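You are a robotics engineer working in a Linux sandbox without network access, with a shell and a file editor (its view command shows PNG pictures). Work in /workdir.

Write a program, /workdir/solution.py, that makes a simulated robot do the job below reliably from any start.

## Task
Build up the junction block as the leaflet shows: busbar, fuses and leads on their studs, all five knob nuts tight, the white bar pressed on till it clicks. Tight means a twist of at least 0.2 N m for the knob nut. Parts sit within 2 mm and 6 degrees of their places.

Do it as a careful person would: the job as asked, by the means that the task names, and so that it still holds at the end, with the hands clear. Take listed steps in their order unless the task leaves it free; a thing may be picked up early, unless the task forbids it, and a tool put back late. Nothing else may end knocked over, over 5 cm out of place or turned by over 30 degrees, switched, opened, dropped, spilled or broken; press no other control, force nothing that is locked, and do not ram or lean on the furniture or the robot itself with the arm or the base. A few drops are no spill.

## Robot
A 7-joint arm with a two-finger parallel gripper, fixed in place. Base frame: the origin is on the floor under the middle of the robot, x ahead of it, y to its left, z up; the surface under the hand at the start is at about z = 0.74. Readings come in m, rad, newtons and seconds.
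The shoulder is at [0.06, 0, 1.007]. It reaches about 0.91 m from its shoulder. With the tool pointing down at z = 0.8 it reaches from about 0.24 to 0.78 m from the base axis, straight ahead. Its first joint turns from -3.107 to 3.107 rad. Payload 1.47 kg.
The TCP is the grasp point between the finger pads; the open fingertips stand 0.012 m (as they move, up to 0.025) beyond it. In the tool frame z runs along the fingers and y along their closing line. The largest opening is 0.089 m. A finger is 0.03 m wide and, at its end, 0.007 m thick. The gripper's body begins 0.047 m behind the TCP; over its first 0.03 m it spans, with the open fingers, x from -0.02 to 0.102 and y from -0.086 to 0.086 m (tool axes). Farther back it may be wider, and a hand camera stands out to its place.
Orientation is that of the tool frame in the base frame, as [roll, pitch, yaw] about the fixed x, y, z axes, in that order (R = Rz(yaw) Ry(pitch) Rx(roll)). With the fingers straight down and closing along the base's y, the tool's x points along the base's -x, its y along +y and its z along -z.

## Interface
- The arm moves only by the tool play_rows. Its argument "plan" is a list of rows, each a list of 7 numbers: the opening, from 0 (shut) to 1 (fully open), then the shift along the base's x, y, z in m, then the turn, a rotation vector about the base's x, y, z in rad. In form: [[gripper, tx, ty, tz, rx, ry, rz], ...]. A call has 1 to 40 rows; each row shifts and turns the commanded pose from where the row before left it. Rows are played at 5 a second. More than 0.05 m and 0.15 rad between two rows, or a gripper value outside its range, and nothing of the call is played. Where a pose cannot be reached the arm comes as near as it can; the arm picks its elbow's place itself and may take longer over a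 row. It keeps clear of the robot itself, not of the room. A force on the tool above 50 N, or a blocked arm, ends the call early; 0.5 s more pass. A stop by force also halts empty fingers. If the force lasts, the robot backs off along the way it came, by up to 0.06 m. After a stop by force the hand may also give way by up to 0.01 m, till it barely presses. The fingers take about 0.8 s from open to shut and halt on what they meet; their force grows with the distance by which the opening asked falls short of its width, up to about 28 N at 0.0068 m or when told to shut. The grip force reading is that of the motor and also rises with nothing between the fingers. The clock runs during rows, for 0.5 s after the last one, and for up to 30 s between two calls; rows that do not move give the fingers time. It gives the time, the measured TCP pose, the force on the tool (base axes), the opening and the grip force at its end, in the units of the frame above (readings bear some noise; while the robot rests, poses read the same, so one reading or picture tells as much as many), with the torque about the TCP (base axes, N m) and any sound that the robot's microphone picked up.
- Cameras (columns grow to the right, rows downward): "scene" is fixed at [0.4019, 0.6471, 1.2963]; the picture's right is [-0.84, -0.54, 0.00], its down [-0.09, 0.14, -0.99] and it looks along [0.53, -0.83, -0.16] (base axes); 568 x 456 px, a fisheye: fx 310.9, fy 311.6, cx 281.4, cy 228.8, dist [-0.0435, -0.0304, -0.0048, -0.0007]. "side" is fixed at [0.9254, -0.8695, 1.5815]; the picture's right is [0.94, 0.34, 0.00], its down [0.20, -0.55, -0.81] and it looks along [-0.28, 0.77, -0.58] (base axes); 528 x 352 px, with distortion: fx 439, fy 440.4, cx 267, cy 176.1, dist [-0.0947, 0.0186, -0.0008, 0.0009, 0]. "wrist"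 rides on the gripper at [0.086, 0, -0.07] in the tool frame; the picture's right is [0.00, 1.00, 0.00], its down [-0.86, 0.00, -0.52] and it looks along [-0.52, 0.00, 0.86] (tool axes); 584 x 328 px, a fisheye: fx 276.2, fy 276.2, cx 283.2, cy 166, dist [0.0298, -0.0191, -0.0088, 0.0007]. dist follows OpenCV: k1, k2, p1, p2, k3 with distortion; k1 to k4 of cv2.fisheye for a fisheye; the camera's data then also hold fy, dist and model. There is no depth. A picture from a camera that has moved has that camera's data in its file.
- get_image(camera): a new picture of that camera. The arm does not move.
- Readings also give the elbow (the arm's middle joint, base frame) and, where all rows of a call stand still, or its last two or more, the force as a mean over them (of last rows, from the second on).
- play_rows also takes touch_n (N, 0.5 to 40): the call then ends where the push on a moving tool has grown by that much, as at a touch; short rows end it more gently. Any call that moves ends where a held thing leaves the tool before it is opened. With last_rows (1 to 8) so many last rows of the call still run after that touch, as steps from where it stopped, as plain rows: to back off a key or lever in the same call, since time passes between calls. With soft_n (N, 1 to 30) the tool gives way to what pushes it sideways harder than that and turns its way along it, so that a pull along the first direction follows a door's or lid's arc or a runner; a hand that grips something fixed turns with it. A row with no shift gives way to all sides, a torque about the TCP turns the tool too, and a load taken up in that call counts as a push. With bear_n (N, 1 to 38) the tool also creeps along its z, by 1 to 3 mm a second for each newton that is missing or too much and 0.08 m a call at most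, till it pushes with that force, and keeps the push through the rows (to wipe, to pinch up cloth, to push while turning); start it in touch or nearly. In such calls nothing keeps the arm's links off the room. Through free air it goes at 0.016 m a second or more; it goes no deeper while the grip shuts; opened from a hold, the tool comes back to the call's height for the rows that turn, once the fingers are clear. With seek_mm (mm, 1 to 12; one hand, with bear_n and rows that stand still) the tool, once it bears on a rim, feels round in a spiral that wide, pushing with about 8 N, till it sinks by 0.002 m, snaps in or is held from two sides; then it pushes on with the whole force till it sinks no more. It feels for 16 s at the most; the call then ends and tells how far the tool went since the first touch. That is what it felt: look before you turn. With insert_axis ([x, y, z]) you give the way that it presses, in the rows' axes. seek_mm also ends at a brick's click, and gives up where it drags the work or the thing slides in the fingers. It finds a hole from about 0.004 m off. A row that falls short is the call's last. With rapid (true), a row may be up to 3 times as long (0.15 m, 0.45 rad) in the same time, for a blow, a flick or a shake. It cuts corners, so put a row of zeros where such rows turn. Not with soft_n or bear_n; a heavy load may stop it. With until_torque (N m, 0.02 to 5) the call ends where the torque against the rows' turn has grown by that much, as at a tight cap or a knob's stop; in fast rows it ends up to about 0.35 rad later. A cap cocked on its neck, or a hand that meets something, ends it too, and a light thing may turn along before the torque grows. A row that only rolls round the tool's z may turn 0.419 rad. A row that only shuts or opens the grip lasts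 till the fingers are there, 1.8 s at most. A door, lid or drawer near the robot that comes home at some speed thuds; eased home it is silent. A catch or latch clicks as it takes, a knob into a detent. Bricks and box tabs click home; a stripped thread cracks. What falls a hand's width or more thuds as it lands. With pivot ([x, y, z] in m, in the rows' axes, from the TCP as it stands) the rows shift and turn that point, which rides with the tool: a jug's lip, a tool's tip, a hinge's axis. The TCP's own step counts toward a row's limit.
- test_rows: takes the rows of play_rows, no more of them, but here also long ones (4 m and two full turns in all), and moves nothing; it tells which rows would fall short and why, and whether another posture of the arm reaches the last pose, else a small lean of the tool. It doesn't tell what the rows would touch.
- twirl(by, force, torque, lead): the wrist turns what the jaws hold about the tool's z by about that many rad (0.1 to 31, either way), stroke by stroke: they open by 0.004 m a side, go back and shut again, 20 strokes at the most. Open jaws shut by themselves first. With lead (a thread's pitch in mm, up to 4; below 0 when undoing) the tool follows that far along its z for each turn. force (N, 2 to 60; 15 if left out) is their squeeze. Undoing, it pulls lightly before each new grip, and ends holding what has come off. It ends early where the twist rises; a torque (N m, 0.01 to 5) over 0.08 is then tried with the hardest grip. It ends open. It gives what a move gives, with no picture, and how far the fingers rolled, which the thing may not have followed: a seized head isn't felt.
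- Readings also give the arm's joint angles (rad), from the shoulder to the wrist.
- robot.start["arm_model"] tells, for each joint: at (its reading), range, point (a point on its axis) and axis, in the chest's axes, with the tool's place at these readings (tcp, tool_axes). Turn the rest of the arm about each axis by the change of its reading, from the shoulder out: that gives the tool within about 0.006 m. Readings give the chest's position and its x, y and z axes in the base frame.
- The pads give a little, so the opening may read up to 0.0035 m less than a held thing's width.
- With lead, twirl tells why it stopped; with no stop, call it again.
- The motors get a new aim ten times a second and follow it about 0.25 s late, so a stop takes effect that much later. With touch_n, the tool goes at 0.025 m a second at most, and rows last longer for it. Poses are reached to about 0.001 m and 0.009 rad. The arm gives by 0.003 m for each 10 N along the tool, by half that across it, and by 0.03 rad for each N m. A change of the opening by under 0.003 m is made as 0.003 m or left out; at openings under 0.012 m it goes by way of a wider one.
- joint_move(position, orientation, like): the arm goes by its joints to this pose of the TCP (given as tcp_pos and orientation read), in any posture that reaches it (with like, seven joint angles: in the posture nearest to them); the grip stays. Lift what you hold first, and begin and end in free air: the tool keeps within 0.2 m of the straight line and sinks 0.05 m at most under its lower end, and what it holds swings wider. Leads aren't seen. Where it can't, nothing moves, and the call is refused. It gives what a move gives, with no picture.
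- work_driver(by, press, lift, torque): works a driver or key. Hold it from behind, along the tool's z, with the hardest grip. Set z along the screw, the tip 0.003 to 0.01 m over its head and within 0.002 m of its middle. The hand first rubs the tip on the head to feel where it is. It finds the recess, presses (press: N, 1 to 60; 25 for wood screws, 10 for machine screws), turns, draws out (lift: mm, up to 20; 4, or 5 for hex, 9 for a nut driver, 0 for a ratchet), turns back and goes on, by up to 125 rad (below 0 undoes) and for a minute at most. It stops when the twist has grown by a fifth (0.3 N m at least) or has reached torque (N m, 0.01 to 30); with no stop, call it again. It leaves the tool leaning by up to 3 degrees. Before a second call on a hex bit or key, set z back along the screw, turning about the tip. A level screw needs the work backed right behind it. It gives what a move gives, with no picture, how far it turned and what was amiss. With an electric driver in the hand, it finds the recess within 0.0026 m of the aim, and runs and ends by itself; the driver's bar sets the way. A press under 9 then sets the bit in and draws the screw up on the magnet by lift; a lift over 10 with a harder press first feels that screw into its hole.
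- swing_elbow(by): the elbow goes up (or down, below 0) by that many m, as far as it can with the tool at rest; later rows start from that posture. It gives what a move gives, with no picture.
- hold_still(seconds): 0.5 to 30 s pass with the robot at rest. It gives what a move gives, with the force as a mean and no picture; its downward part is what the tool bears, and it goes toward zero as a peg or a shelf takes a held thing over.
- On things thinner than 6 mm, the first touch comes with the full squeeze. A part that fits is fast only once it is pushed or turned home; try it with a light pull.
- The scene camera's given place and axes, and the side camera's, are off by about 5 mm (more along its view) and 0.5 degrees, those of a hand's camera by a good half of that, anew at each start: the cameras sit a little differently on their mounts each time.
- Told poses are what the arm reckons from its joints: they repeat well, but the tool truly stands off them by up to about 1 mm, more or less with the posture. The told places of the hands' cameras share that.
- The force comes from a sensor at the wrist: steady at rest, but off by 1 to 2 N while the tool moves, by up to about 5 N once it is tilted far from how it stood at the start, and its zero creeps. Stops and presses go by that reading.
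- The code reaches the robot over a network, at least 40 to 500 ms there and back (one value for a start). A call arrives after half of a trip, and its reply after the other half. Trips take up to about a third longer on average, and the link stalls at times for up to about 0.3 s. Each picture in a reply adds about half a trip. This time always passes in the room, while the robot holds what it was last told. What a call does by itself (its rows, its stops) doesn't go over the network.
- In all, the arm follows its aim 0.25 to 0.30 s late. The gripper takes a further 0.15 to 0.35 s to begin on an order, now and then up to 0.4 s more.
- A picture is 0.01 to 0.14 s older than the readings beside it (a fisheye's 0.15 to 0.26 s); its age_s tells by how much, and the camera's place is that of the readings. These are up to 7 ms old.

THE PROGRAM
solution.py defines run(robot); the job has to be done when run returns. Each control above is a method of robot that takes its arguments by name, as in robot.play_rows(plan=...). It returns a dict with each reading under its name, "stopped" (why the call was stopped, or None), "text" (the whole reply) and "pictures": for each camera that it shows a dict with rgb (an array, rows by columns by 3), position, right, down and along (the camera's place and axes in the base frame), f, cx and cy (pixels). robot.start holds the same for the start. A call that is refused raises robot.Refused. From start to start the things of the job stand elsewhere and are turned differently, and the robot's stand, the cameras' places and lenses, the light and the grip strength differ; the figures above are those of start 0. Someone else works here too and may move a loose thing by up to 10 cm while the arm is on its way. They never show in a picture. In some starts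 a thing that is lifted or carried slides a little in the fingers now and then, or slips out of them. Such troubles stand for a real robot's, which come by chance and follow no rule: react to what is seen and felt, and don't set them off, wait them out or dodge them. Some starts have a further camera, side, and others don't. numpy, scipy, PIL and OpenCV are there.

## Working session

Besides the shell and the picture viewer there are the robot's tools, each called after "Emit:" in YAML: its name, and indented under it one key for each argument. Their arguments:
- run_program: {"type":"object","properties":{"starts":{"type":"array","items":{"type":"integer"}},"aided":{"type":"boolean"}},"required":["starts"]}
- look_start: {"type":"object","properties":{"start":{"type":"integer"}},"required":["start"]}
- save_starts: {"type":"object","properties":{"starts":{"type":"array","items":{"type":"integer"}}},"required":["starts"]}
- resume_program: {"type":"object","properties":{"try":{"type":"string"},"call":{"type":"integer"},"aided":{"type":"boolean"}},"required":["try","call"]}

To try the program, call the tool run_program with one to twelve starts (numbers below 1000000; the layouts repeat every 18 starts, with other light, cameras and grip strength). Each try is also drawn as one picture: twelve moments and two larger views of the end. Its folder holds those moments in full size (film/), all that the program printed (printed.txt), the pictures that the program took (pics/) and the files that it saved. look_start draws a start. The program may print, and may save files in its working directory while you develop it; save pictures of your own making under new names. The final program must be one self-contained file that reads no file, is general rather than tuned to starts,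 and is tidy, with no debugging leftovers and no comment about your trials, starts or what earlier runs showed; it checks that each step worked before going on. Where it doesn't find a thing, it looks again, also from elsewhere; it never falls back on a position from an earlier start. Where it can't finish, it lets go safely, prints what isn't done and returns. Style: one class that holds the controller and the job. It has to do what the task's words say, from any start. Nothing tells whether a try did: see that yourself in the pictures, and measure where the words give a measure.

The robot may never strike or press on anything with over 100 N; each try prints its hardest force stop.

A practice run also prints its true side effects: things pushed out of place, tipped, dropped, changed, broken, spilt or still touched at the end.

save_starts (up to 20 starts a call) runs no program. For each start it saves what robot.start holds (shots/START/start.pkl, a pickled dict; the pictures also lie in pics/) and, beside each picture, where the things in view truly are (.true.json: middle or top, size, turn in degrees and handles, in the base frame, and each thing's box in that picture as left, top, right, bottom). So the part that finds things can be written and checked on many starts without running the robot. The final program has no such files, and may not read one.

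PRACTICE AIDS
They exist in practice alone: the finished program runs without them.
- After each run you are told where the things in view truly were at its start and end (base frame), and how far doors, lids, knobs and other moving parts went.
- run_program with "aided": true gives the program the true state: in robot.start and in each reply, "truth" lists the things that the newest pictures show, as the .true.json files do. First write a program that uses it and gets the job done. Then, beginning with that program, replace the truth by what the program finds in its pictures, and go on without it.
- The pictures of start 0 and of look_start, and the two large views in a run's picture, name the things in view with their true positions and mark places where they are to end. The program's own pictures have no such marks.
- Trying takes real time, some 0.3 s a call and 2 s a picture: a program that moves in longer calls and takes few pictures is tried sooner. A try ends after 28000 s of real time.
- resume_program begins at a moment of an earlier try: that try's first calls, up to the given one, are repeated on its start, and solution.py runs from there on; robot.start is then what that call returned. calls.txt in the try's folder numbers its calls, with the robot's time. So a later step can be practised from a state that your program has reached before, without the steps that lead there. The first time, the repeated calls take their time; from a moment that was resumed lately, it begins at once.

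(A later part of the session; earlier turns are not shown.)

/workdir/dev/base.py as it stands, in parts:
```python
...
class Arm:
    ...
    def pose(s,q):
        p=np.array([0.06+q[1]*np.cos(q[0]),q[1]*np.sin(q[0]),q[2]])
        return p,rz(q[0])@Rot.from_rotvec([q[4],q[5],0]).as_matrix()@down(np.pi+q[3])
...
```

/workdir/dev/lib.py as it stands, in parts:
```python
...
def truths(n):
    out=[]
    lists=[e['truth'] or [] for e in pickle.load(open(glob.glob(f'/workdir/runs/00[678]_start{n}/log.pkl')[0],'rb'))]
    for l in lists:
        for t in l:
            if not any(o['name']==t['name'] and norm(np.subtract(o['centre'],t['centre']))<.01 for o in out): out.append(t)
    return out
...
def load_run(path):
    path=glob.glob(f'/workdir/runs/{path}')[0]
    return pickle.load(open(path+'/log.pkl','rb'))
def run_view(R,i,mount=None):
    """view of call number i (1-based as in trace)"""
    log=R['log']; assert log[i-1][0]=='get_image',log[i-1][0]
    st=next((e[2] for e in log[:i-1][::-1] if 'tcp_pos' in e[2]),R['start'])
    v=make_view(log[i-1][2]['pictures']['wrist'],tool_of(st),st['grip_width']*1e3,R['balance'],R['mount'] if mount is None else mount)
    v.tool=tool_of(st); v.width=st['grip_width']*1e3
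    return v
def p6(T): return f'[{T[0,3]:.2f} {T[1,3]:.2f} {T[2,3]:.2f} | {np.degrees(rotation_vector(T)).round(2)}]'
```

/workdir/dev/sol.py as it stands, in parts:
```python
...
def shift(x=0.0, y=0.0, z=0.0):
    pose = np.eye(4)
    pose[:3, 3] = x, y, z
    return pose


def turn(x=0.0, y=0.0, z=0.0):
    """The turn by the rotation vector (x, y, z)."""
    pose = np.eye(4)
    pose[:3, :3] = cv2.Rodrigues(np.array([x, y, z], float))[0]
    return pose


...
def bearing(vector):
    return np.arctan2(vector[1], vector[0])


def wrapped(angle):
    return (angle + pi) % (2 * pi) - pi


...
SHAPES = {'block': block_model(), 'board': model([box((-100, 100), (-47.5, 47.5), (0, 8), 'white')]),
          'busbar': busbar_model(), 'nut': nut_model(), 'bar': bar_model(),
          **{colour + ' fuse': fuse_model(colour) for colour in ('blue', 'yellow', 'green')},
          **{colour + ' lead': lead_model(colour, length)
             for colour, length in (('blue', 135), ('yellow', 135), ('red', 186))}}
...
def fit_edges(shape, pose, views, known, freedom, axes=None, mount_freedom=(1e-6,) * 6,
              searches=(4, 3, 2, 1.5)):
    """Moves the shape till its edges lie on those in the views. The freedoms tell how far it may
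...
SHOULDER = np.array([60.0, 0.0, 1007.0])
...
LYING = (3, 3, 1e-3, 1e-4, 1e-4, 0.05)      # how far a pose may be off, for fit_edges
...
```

View /workdir/v/a.png

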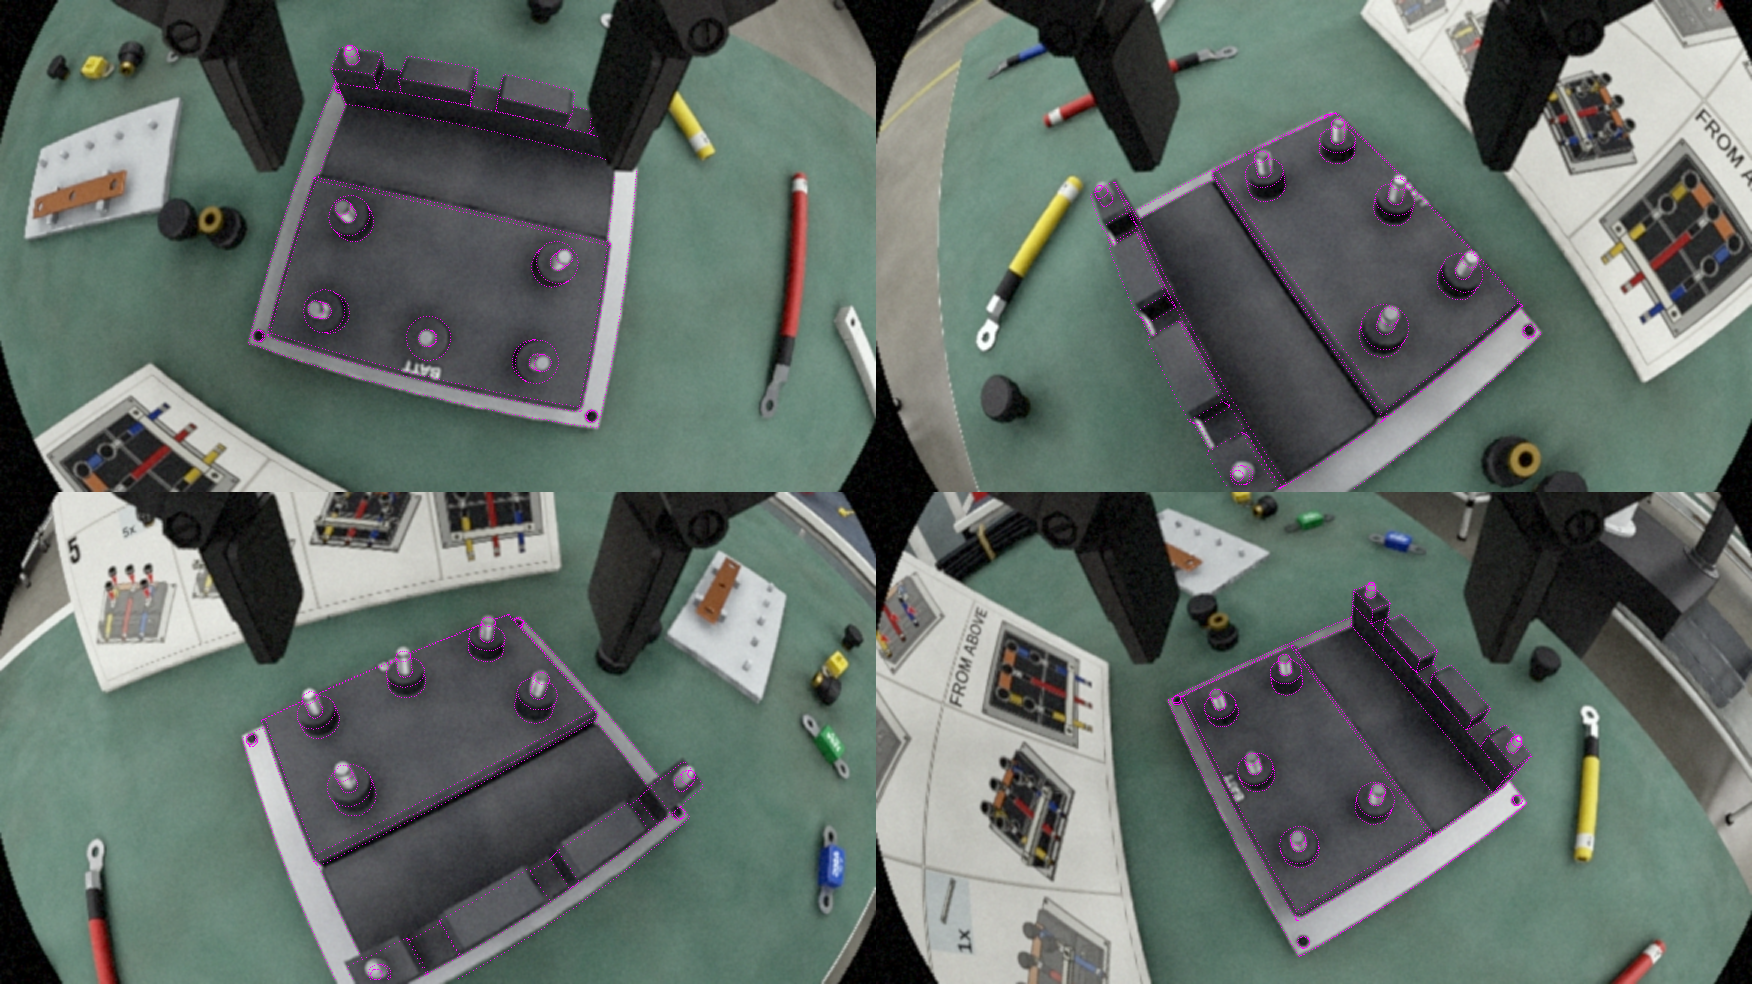

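```bash
cd /workdir && cat > dev/t20.py <<'E'
import sys; sys.path.insert(0,'/workdir/dev')
from lib import *
for run in ['011_start4','011_start5','011_start6','011_start8','011_start10','011_start16','009_start9']:
    R=load_run(run)
    idx=[i+1 for i,e in enumerate(R['log']) if e[0]=='get_image']
    k=next(i for i,e in enumerate(R['log']) if e[0]=='play_rows' and 'touch_n' in e[1]); idx=[i for i in idx if i<k]
    V=[run_view(R,i,np.eye(4)) for i in idx]
    S=SHAPES['block']; p=R['things'][0][1].copy(); p[2,3]=740
    p=fit_edges(S,p,V[:-4],[],LYING,searches=(3,2,1.5)).pose
    print(run,len(V),'survey only',p6(p))
    for name,W in (('close',V[-4:]),('all',V)):
        f=fit_edges(S,p,W,[],(5,5,1e-3,*LYING[3:]),mount_freedom=(3,3,3,.005,.005,.005),searches=(10,7,5,3,2,1.5))
        W2=[Record(**{**vars(v),'camera':v.camera@f.mount}) for v in W]
        g=fit_edges(S,f.pose,W2,[],LYING,mount_freedom=(2,2,2,.005,.005,.005))
        print('  ',name,p6(g.pose),p6(f.mount@g.mount),round(g.support,2))
E
python dev/t20.py
```

```text
011_start4 11 survey only [597.66 -382.62 740.00 | [  0.     0.   -44.93]]
   close [597.78 -385.95 740.00 | [  0.     0.01 -45.25]] [-0.59 -1.92 2.34 | [0.09 0.57 0.39]] 0.58
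   all [598.11 -385.71 740.00 | [  0.     0.01 -44.89]] [-1.05 -2.24 2.44 | [0.02 0.71 0.05]] 0.57
011_start5 11 survey only [745.86 148.20 740.00 | [ 0.   -0.   -0.17]]
   close [746.23 149.68 740.00 | [ 0.   -0.   -0.04]] [-0.83 0.60 -1.02 | [ 0.15 -0.19  0.12]] 0.56
   all [746.42 149.78 740.00 | [0.   0.   0.04]] [-1.18 0.09 -0.70 | [ 0.08 -0.08  0.05]] 0.55
011_start6 11 survey only [594.88 -2.43 740.00 | [0.   0.   0.03]]
   close [595.26 -0.79 740.00 | [0.   0.   0.15]] [-1.50 0.59 0.88 | [ 0.25 -0.17 -0.08]] 0.56
   all [595.30 -0.88 740.00 | [ 0.    0.   -0.02]] [-1.49 -0.21 1.03 | [ 0.04 -0.19  0.09]] 0.53
011_start8 11 survey only [636.77 -280.04 740.00 | [  0.     0.   -44.97]]
   close [633.91 -279.25 740.00 | [  0.     0.   -44.97]] [2.01 2.32 2.38 | [ 0.07 -0.18 -0.13]] 0.48
   all [633.95 -279.34 740.00 | [  0.     0.   -44.99]] [1.78 1.21 2.81 | [-0.17 -0.14 -0.13]] 0.48
011_start10 11 survey only [600.21 -313.77 740.00 | [  0.     0.   -44.95]]
   close [598.72 -315.21 740.00 | [  0.     0.   -44.98]] [1.64 -0.29 -3.00 | [0.01 0.09 0.12]] 0.52
   all [598.81 -315.24 740.00 | [  0.     0.   -44.96]] [1.92 -0.86 -2.79 | [-0.12  0.02  0.05]] 0.52
011_start16 11 survey only [494.31 421.35 740.00 | [-0.    0.   44.88]]
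   close [492.71 421.54 740.00 | [-0.    0.   44.97]] [-1.57 1.06 -1.37 | [ 0.12  0.04 -0.04]] 0.6
   all [492.73 421.60 740.00 | [-0.    0.   45.01]] [-1.36 0.13 -0.99 | [-0.1   0.01 -0.11]] 0.56Traceback (most recent call last):
  File "/workdir/dev/t20.py", line 8, in <module>
    S=SHAPES['block']; p=R['things'][0][1].copy(); p[2,3]=740
                         ~^^^^^^^^^^
KeyError: 'things'
```

```bash
cd /workdir && cat > dev/t20.py <<'E'
import sys; sys.path.insert(0,'/workdir/dev')
from lib import *
rng=np.random.default_rng(0)
for run in ['011_start4','011_start5','011_start6','011_start8']:
    R=load_run(run)
    idx=[i+1 for i,e in enumerate(R['log']) if e[0]=='get_image']
    k=next(i for i,e in enumerate(R['log']) if e[0]=='play_rows' and 'touch_n' in e[1]); idx=[i for i in idx if i<k]
    V=[run_view(R,i,np.eye(4)) for i in idx]
    S=SHAPES['block']; p0=R['things'][0][1].copy(); p0[2,3]=740
    for d in ((3,-3,.05),(-4,2,-.06)):
        p=p0@shift(-60)@shift(*d[:2])@turn(z=d[2])@shift(60)
        p=fit_edges(S,p,V[:-4],[],LYING,searches=(6,4,3,2,1.5)).pose
        f=fit_edges(S,p,V,[],(5,5,3,*LYING[3:]),mount_freedom=(3,3,3,.005,.005,.005),searches=(10,7,5,3,2,1.5))
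        W2=[Record(**{**vars(v),'camera':v.camera@f.mount}) for v in V]; q=f.pose.copy(); q[2,3]=740
        g=fit_edges(S,q,W2,[],LYING,mount_freedom=(2,2,2,.005,.005,.005))
        print(run,p6(p),p6(f.pose),p6(g.pose),p6(f.mount@g.mount),round(g.support,2))
E
python dev/t20.py; grep -v "^#.*\(thread\|stroke\|twirl\|inspect\|reference\|gripped\|seated\|start\)" runs/011_start10/trace.txt | tail -12 | cut -c1-200
```

```text
011_start4 [598.15 -380.54 740.00 | [  0.     0.   -43.33]] [598.05 -385.67 740.63 | [  0.     0.   -44.88]] [598.11 -385.71 740.00 | [  0.     0.01 -44.89]] [-1.04 -2.24 2.44 | [0.02 0.7  0.05]] 0.57
011_start4 [596.72 -379.97 740.00 | [  0.     0.   -44.98]] [598.00 -385.65 740.60 | [  0.     0.   -44.89]] [598.11 -385.71 740.00 | [  0.     0.01 -44.89]] [-1.04 -2.24 2.44 | [0.02 0.71 0.05]] 0.57
011_start5 [746.00 148.27 740.00 | [ 0.   -0.   -0.08]] [745.50 149.73 740.70 | [ 0.   -0.    0.01]] [745.45 149.78 740.00 | [ 0.   -0.    0.03]] [-1.22 0.80 0.25 | [ 0.08 -0.1   0.04]] 0.52
011_start5 [743.29 146.96 740.00 | [ 0.   -0.   -1.78]] [746.39 149.80 740.08 | [ 0.   -0.    0.04]] [746.42 149.78 740.00 | [0.   0.   0.04]] [-1.18 0.09 -0.70 | [ 0.08 -0.08  0.05]] 0.55
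011_start6 [595.11 -2.73 740.00 | [0.   0.   0.12]] [595.28 -0.92 741.80 | [ 0.    0.   -0.04]] [595.30 -0.90 740.00 | [ 0.    0.   -0.02]] [-1.48 -0.20 1.03 | [ 0.05 -0.19  0.09]] 0.53
011_start6 [593.87 -2.87 740.00 | [ 0.    0.   -0.87]] [595.28 -0.92 741.81 | [ 0.    0.   -0.03]] [595.30 -0.89 740.00 | [ 0.    0.   -0.02]] [-1.48 -0.20 1.03 | [ 0.05 -0.19  0.09]] 0.53
011_start8 [637.12 -280.11 740.00 | [  0.     0.   -44.96]] [633.93 -279.30 741.12 | [  0.     0.   -44.99]] [633.94 -279.34 740.00 | [  0.     0.   -44.99]] [1.78 1.23 2.80 | [-0.16 -0.14 -0.13]] 0.48
011_start8 [633.71 -279.21 740.00 | [  0.     0.   -46.74]] [633.94 -279.30 741.12 | [  0.     0.   -44.97]] [633.94 -279.34 740.00 | [  0.     0.   -44.99]] [1.78 1.22 2.80 | [-0.16 -0.14 -0.13]] 0.48
#569 t=1074 identify bar at [ 886.3 -157.8  746.1] yaw 74 tilt 0.0 sup 0.86 right 0.93 news 0.91 [] TRUE [-1.3 -0.2  0.9] tilt 0
#577 t=1086 identify bar at [ 886.4 -157.7  746.1] yaw 74 tilt 0.0 sup 0.84 right 0.96 news 0.94 [] TRUE [-1.4 -0.3  0.9] tilt 0
#585 t=1098 identify bar at [ 886.9 -157.7  742.8] yaw 74 tilt 0.9 sup 0.84 right 0.95 news 0.93 [(10, 2.45)] TRUE [-1.9 -0.3  4.2] tilt 0
#593 t=1110 identify bar at [ 886.2 -158.1  746.1] yaw 74 tilt 0.0 sup 0.84 right 0.96 news 0.94 [] TRUE [-1.2  0.1  0.9] tilt 0
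#601 t=1121 identify bar at [ 886.4 -158.3  746.1] yaw 74 tilt 0.0 sup 0.89 right 0.93 news 0.91 [] TRUE [-1.4  0.3  0.9] tilt 0
#609 t=1133 identify bar at [ 886.3 -158.2  746.1] yaw 74 tilt 0.0 sup 0.84 right 0.97 news 0.95 [] TRUE [-1.3  0.2  0.9] tilt 0
#617 t=1145 identify bar at [ 886.  -158.7  746.1] yaw 74 tilt 0.0 sup 0.79 right 0.93 news 0.91 [] TRUE [-1.   0.7  0.9] tilt 0
#625 t=1157 identify bar at [ 886.1 -158.1  746.1] yaw 74 tilt 0.0 sup 0.82 right 0.96 news 0.94 [] TRUE [-1.1  0.1  0.9] tilt 0
#633 t=1168 identify bar at [ 886.1 -158.4  746.1] yaw 74 tilt 0.0 sup 0.86 right 0.94 news 0.91 [] TRUE [-1.1  0.4  0.9] tilt 0
#641 t=1180 identify bar at [ 885.9 -158.2  746.1] yaw 74 tilt 0.0 sup 0.83 right 0.96 news 0.93 [] TRUE [-0.9  0.2  0.9] tilt 0
#649 t=1191 identify bar at [ 886.  -160.   742.5] yaw 74 tilt 0.8 sup 0.85 right 0.95 news 0.93 [] TRUE [-1.   2.   4.5] tilt 0
cpu 91.96427384 table 739.1 mount [1.7 -0.8 -2.2 | [0.  0.1 0.1]] block [598.7 -315.2 739.1 | [  0.   0. -45.]]
```

View /workdir/runs/011_start10/film.png

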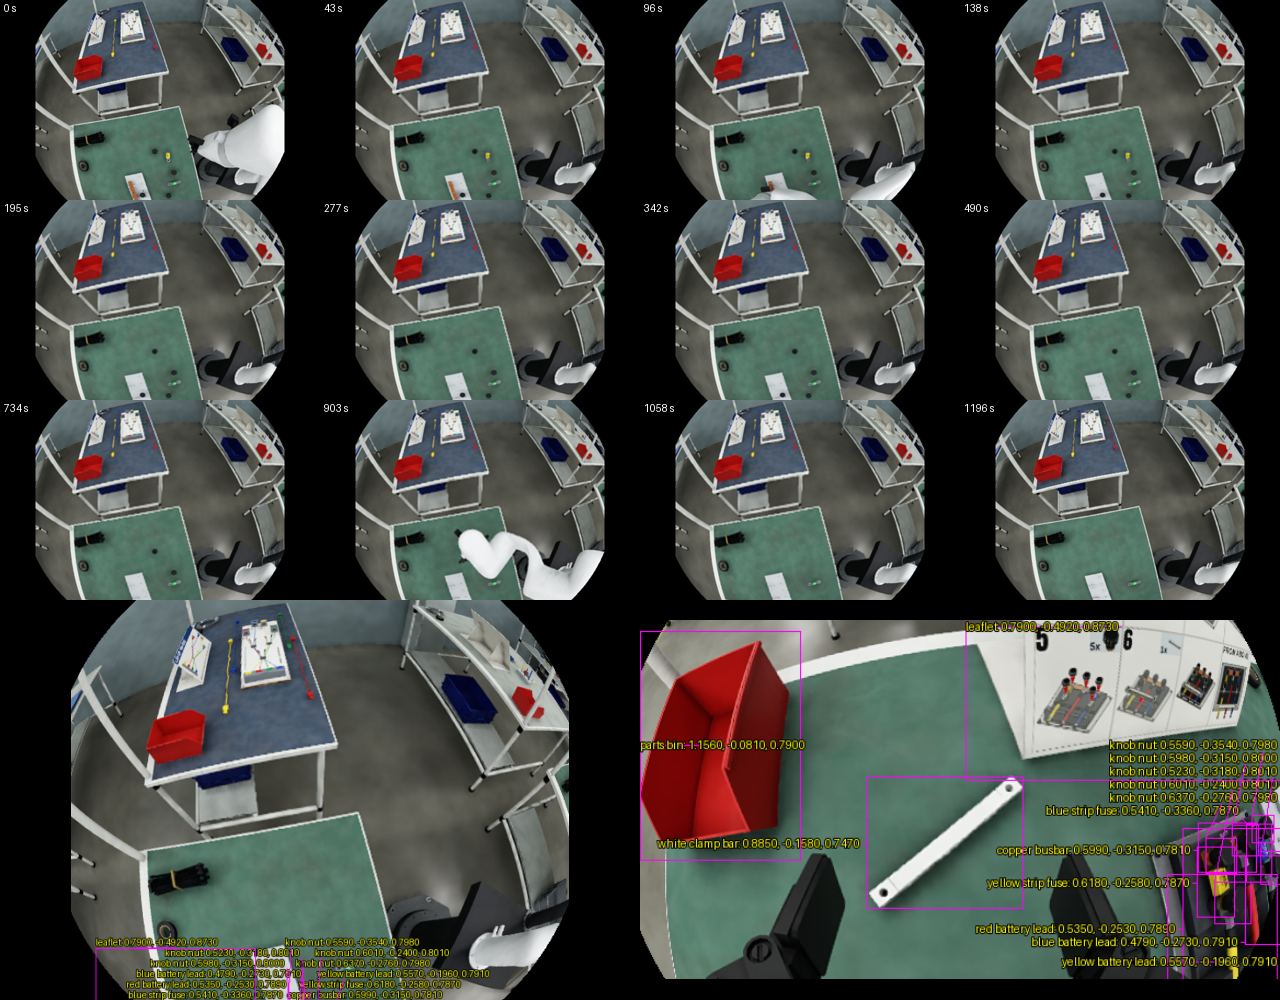

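```bash
cd /workdir && grep "bar" runs/011_start10/trace.txt | grep -v busbar | head -4 | cut -c1-200; python - <<'E'
import sys; sys.path.insert(0,'dev')
from lib import *
for n in range(18,36):
    T=truths(n); out=[]
    for t in T:
        if any(w in t['name'] for w in ('clamp','busbar','lead','fuse','knob')) and 'green' not in t['name']:
            c=1000*np.array(t['centre']); r=norm(c[:2]-SHOULDER[:2]); az=bearing(c-SHOULDER)
            off=abs(wrapped(2*(np.radians(t['yaw']+90)-az))/2)
            if r>700: out.append(f"{t['name'].split()[0][:3]}{t['name'].split()[-1][:4]} r{r:.0f} a{np.degrees(off):.0f}")
    print(n-18,out)
E
```

```text
#561 t=1063 identify bar at [ 886.3 -158.3  746.9] yaw 74 tilt 4.1 sup 0.85 right 0.97 news 0.96 [(10, 2.7)] TRUE [-1.3  0.3  0.1] tilt 0
#561 PRINT bar: it cannot be gripped where it lies
#569 t=1074 identify bar at [ 886.3 -157.8  746.1] yaw 74 tilt 0.0 sup 0.86 right 0.93 news 0.91 [] TRUE [-1.3 -0.2  0.9] tilt 0
#569 PRINT bar: it cannot be gripped where it lies
0 ['copbusb r732 a46', 'knonut r767 a58', 'knonut r769 a81']
1 ['redlead r779 a10']
2 ['redlead r789 a66', 'whibar r818 a86']
3 ['copbusb r723 a5', 'knonut r779 a6', 'whibar r799 a11']
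4 ['blulead r705 a23', 'knonut r752 a6', 'knonut r700 a22', 'knonut r703 a7', 'whibar r798 a21']
5 ['redlead r727 a41', 'blulead r776 a69', 'whibar r862 a77']
6 []
7 ['redlead r792 a66', 'blulead r774 a48']
8 ['redlead r733 a27', 'knonut r722 a1', 'whibar r757 a10']
9 ['blulead r715 a82', 'whibar r711 a38']
10 ['yellead r783 a50', 'whibar r840 a5']
11 ['blulead r851 a11', 'whibar r854 a30']
12 []
13 ['redlead r829 a25']
14 ['blulead r769 a28', 'whibar r722 a35']
15 ['knonut r757 a24', 'whibar r795 a79']
16 ['yellead r708 a26', 'knonut r701 a4']
17 ['redlead r803 a62', 'whibar r771 a79']
```

```bash
cd /workdir && for d in runs/011_start{4,6,8,10,16}; do grep -E " start " $d/trace.txt | awk '{printf "%s/%s/%s ", $4,$5,$7}'; echo; done; grep -hE "twirl" runs/011_start4/trace.txt | cut -c1-200 | head -6; grep -hE " stroke " runs/011_start4/trace.txt | cut -c1-110 | head -7; cat dev/t10.py; cat dev/t6.py
```

```text
True/True/-1.2 True/True/-1.3 True/True/-1.1 True/True/-0.7 True/True/-1.0 
True/True/-0.8 True/True/-0.7 True/True/-0.9 True/True/-0.6 True/True/-0.4 
True/True/-1.4 True/True/-1.2 True/True/-1.2 True/True/-1.2 True/True/-1.0 
True/True/-1.1 True/True/-1.1 True/True/-1.1 True/True/-1.1 True/True/-0.9 
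True/True/-0.8 True/True/-0.6 True/True/-0.8 True/True/-0.8 True/True/-0.6 
#303 t=576 !! twirl the twist at the wrist rose to the torque asked for [] [0.6371, -0.3464, 0.8246] 0.0403
#303 t=576 twirl [ 0.26  0.87 41.2 ] F=[-0.2 -0.2  0.4] Tz=0.00 w=40.3 the twist at the wrist rose to the torque asked for ['fingers rolled: 3.7', 'strokes: 4']
#354 t=723 !! twirl the twist at the wrist rose to the torque asked for [] [0.5977, -0.3848, 0.8259] 0.0399
#354 t=723 twirl [-0.06  1.17 40.8 ] F=[-0.5 -0.3  0.4] Tz=0.00 w=39.9 the twist at the wrist rose to the torque asked for ['fingers rolled: 8.604', 'strokes: 5']
#410 t=865 !! twirl the twist at the wrist rose to the torque asked for [] [0.5585, -0.4245, 0.8256] 0.0403
#410 t=865 twirl [-0.18  0.17 42.2 ] F=[-0.6 -0.4  0.3] Tz=0.00 w=40.3 the twist at the wrist rose to the torque asked for ['fingers rolled: 2.95', 'strokes: 3']
#277 t=484 stroke 7.0 True [ 0.66  0.97 47.4 ] F=[1.3 2.3 1.5] Tz=0.03 w=27.3  []
#282 t=496 stroke 6.0 True [ 1.16  0.97 46.  ] F=[ 3.7 -0.1  0.7] Tz=0.04 w=26.9  []
#287 t=507 stroke 5.1 True [ 1.06  0.77 45.2 ] F=[0.1 2.8 1.7] Tz=0.01 w=26.5  []
#292 t=519 stroke 4.1 True [ 0.76  0.97 43.5 ] F=[1.5 1.4 0.2] Tz=0.02 w=27.3  []
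#297 t=530 stroke 3.1 True [ 1.06  1.07 42.1 ] F=[1.7 1.2 0.6] Tz=0.02 w=26.9  []
#302 t=542 stroke 2.1 True [ 0.66  0.97 41.5 ] F=[1.2 2.4 0.1] Tz=0.03 w=26.5  []
#333 t=628 stroke 6.4 True [ 0.24  0.77 47.5 ] F=[-1.  -1.2  2.3] Tz=-0.02 w=26.5  []
from lib import *
R=load_run(sys.argv[1])
idx=[i for i,e in enumerate(R['log'],1) if e[0]=='get_image'][:7]
V=[run_view(R,i,np.eye(4)) for i in idx]
class Rb: start=R['start']
J=JunctionBlockJob(Rb); J.read_table(V)
for t in J.things: print(t.name,p6(t.pose),middle(t))
L=[t for t in J.things if t.name=='leaflet'][0]
tile([cv2.resize(overlay(v,[L],crop=False),None,fx=.75,fy=.75,interpolation=cv2.INTER_AREA) for v in V[2:6]])
from lib import *
def stub(n):
    st=pickle.load(open(f'/workdir/shots/{n%18}/start.pkl','rb'))
    return JunctionBlockJob(Record(start=st))
def compare(J,n):
    out=[]
    for t in truths(n):
        nm=t['name']; key={'copper busbar':'busbar','knob nut':'nut','white clamp bar':'bar','nut board':'board'}.get(nm,' '.join(nm.split()[::2]))
        c=[th for th in J.things if th.name==key]
        if not c: out.append(f'MISSING {key}'); continue
        d=min(norm(middle(th)[:2]-np.array(t['centre'][:2])*1e3) for th in c)
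        if d>3.5: out.append(f'{key} {d:.1f}')
    return out
if __name__=='__main__':
  ims=[]
  for n in map(int,sys.argv[1:]):
    V,L=survey(n); J=stub(n); t=time.time(); J.read_table(V); t1=time.time(); J.find_parts(V)
    print(n,'%.1f %.1f'%(t1-t,time.time()-t1),'block',J.block.pose[:2,3],np.degrees(bearing(J.block.pose[:,0])).round(1),len(J.things),sum(t.name=='clutter' for t in J.things),compare(J,n))
    pickle.dump((J.table,J.things),open(f'/workdir/v/world{n}.pkl','wb'))
    v=min(V,key=lambda v:norm(project(v,J.block.pose[:3,3])-[283,120])); ims.append(label(overlay(v,J.things,sc=1.5,crop=False,known=J.things),n))
  tile(ims)
```

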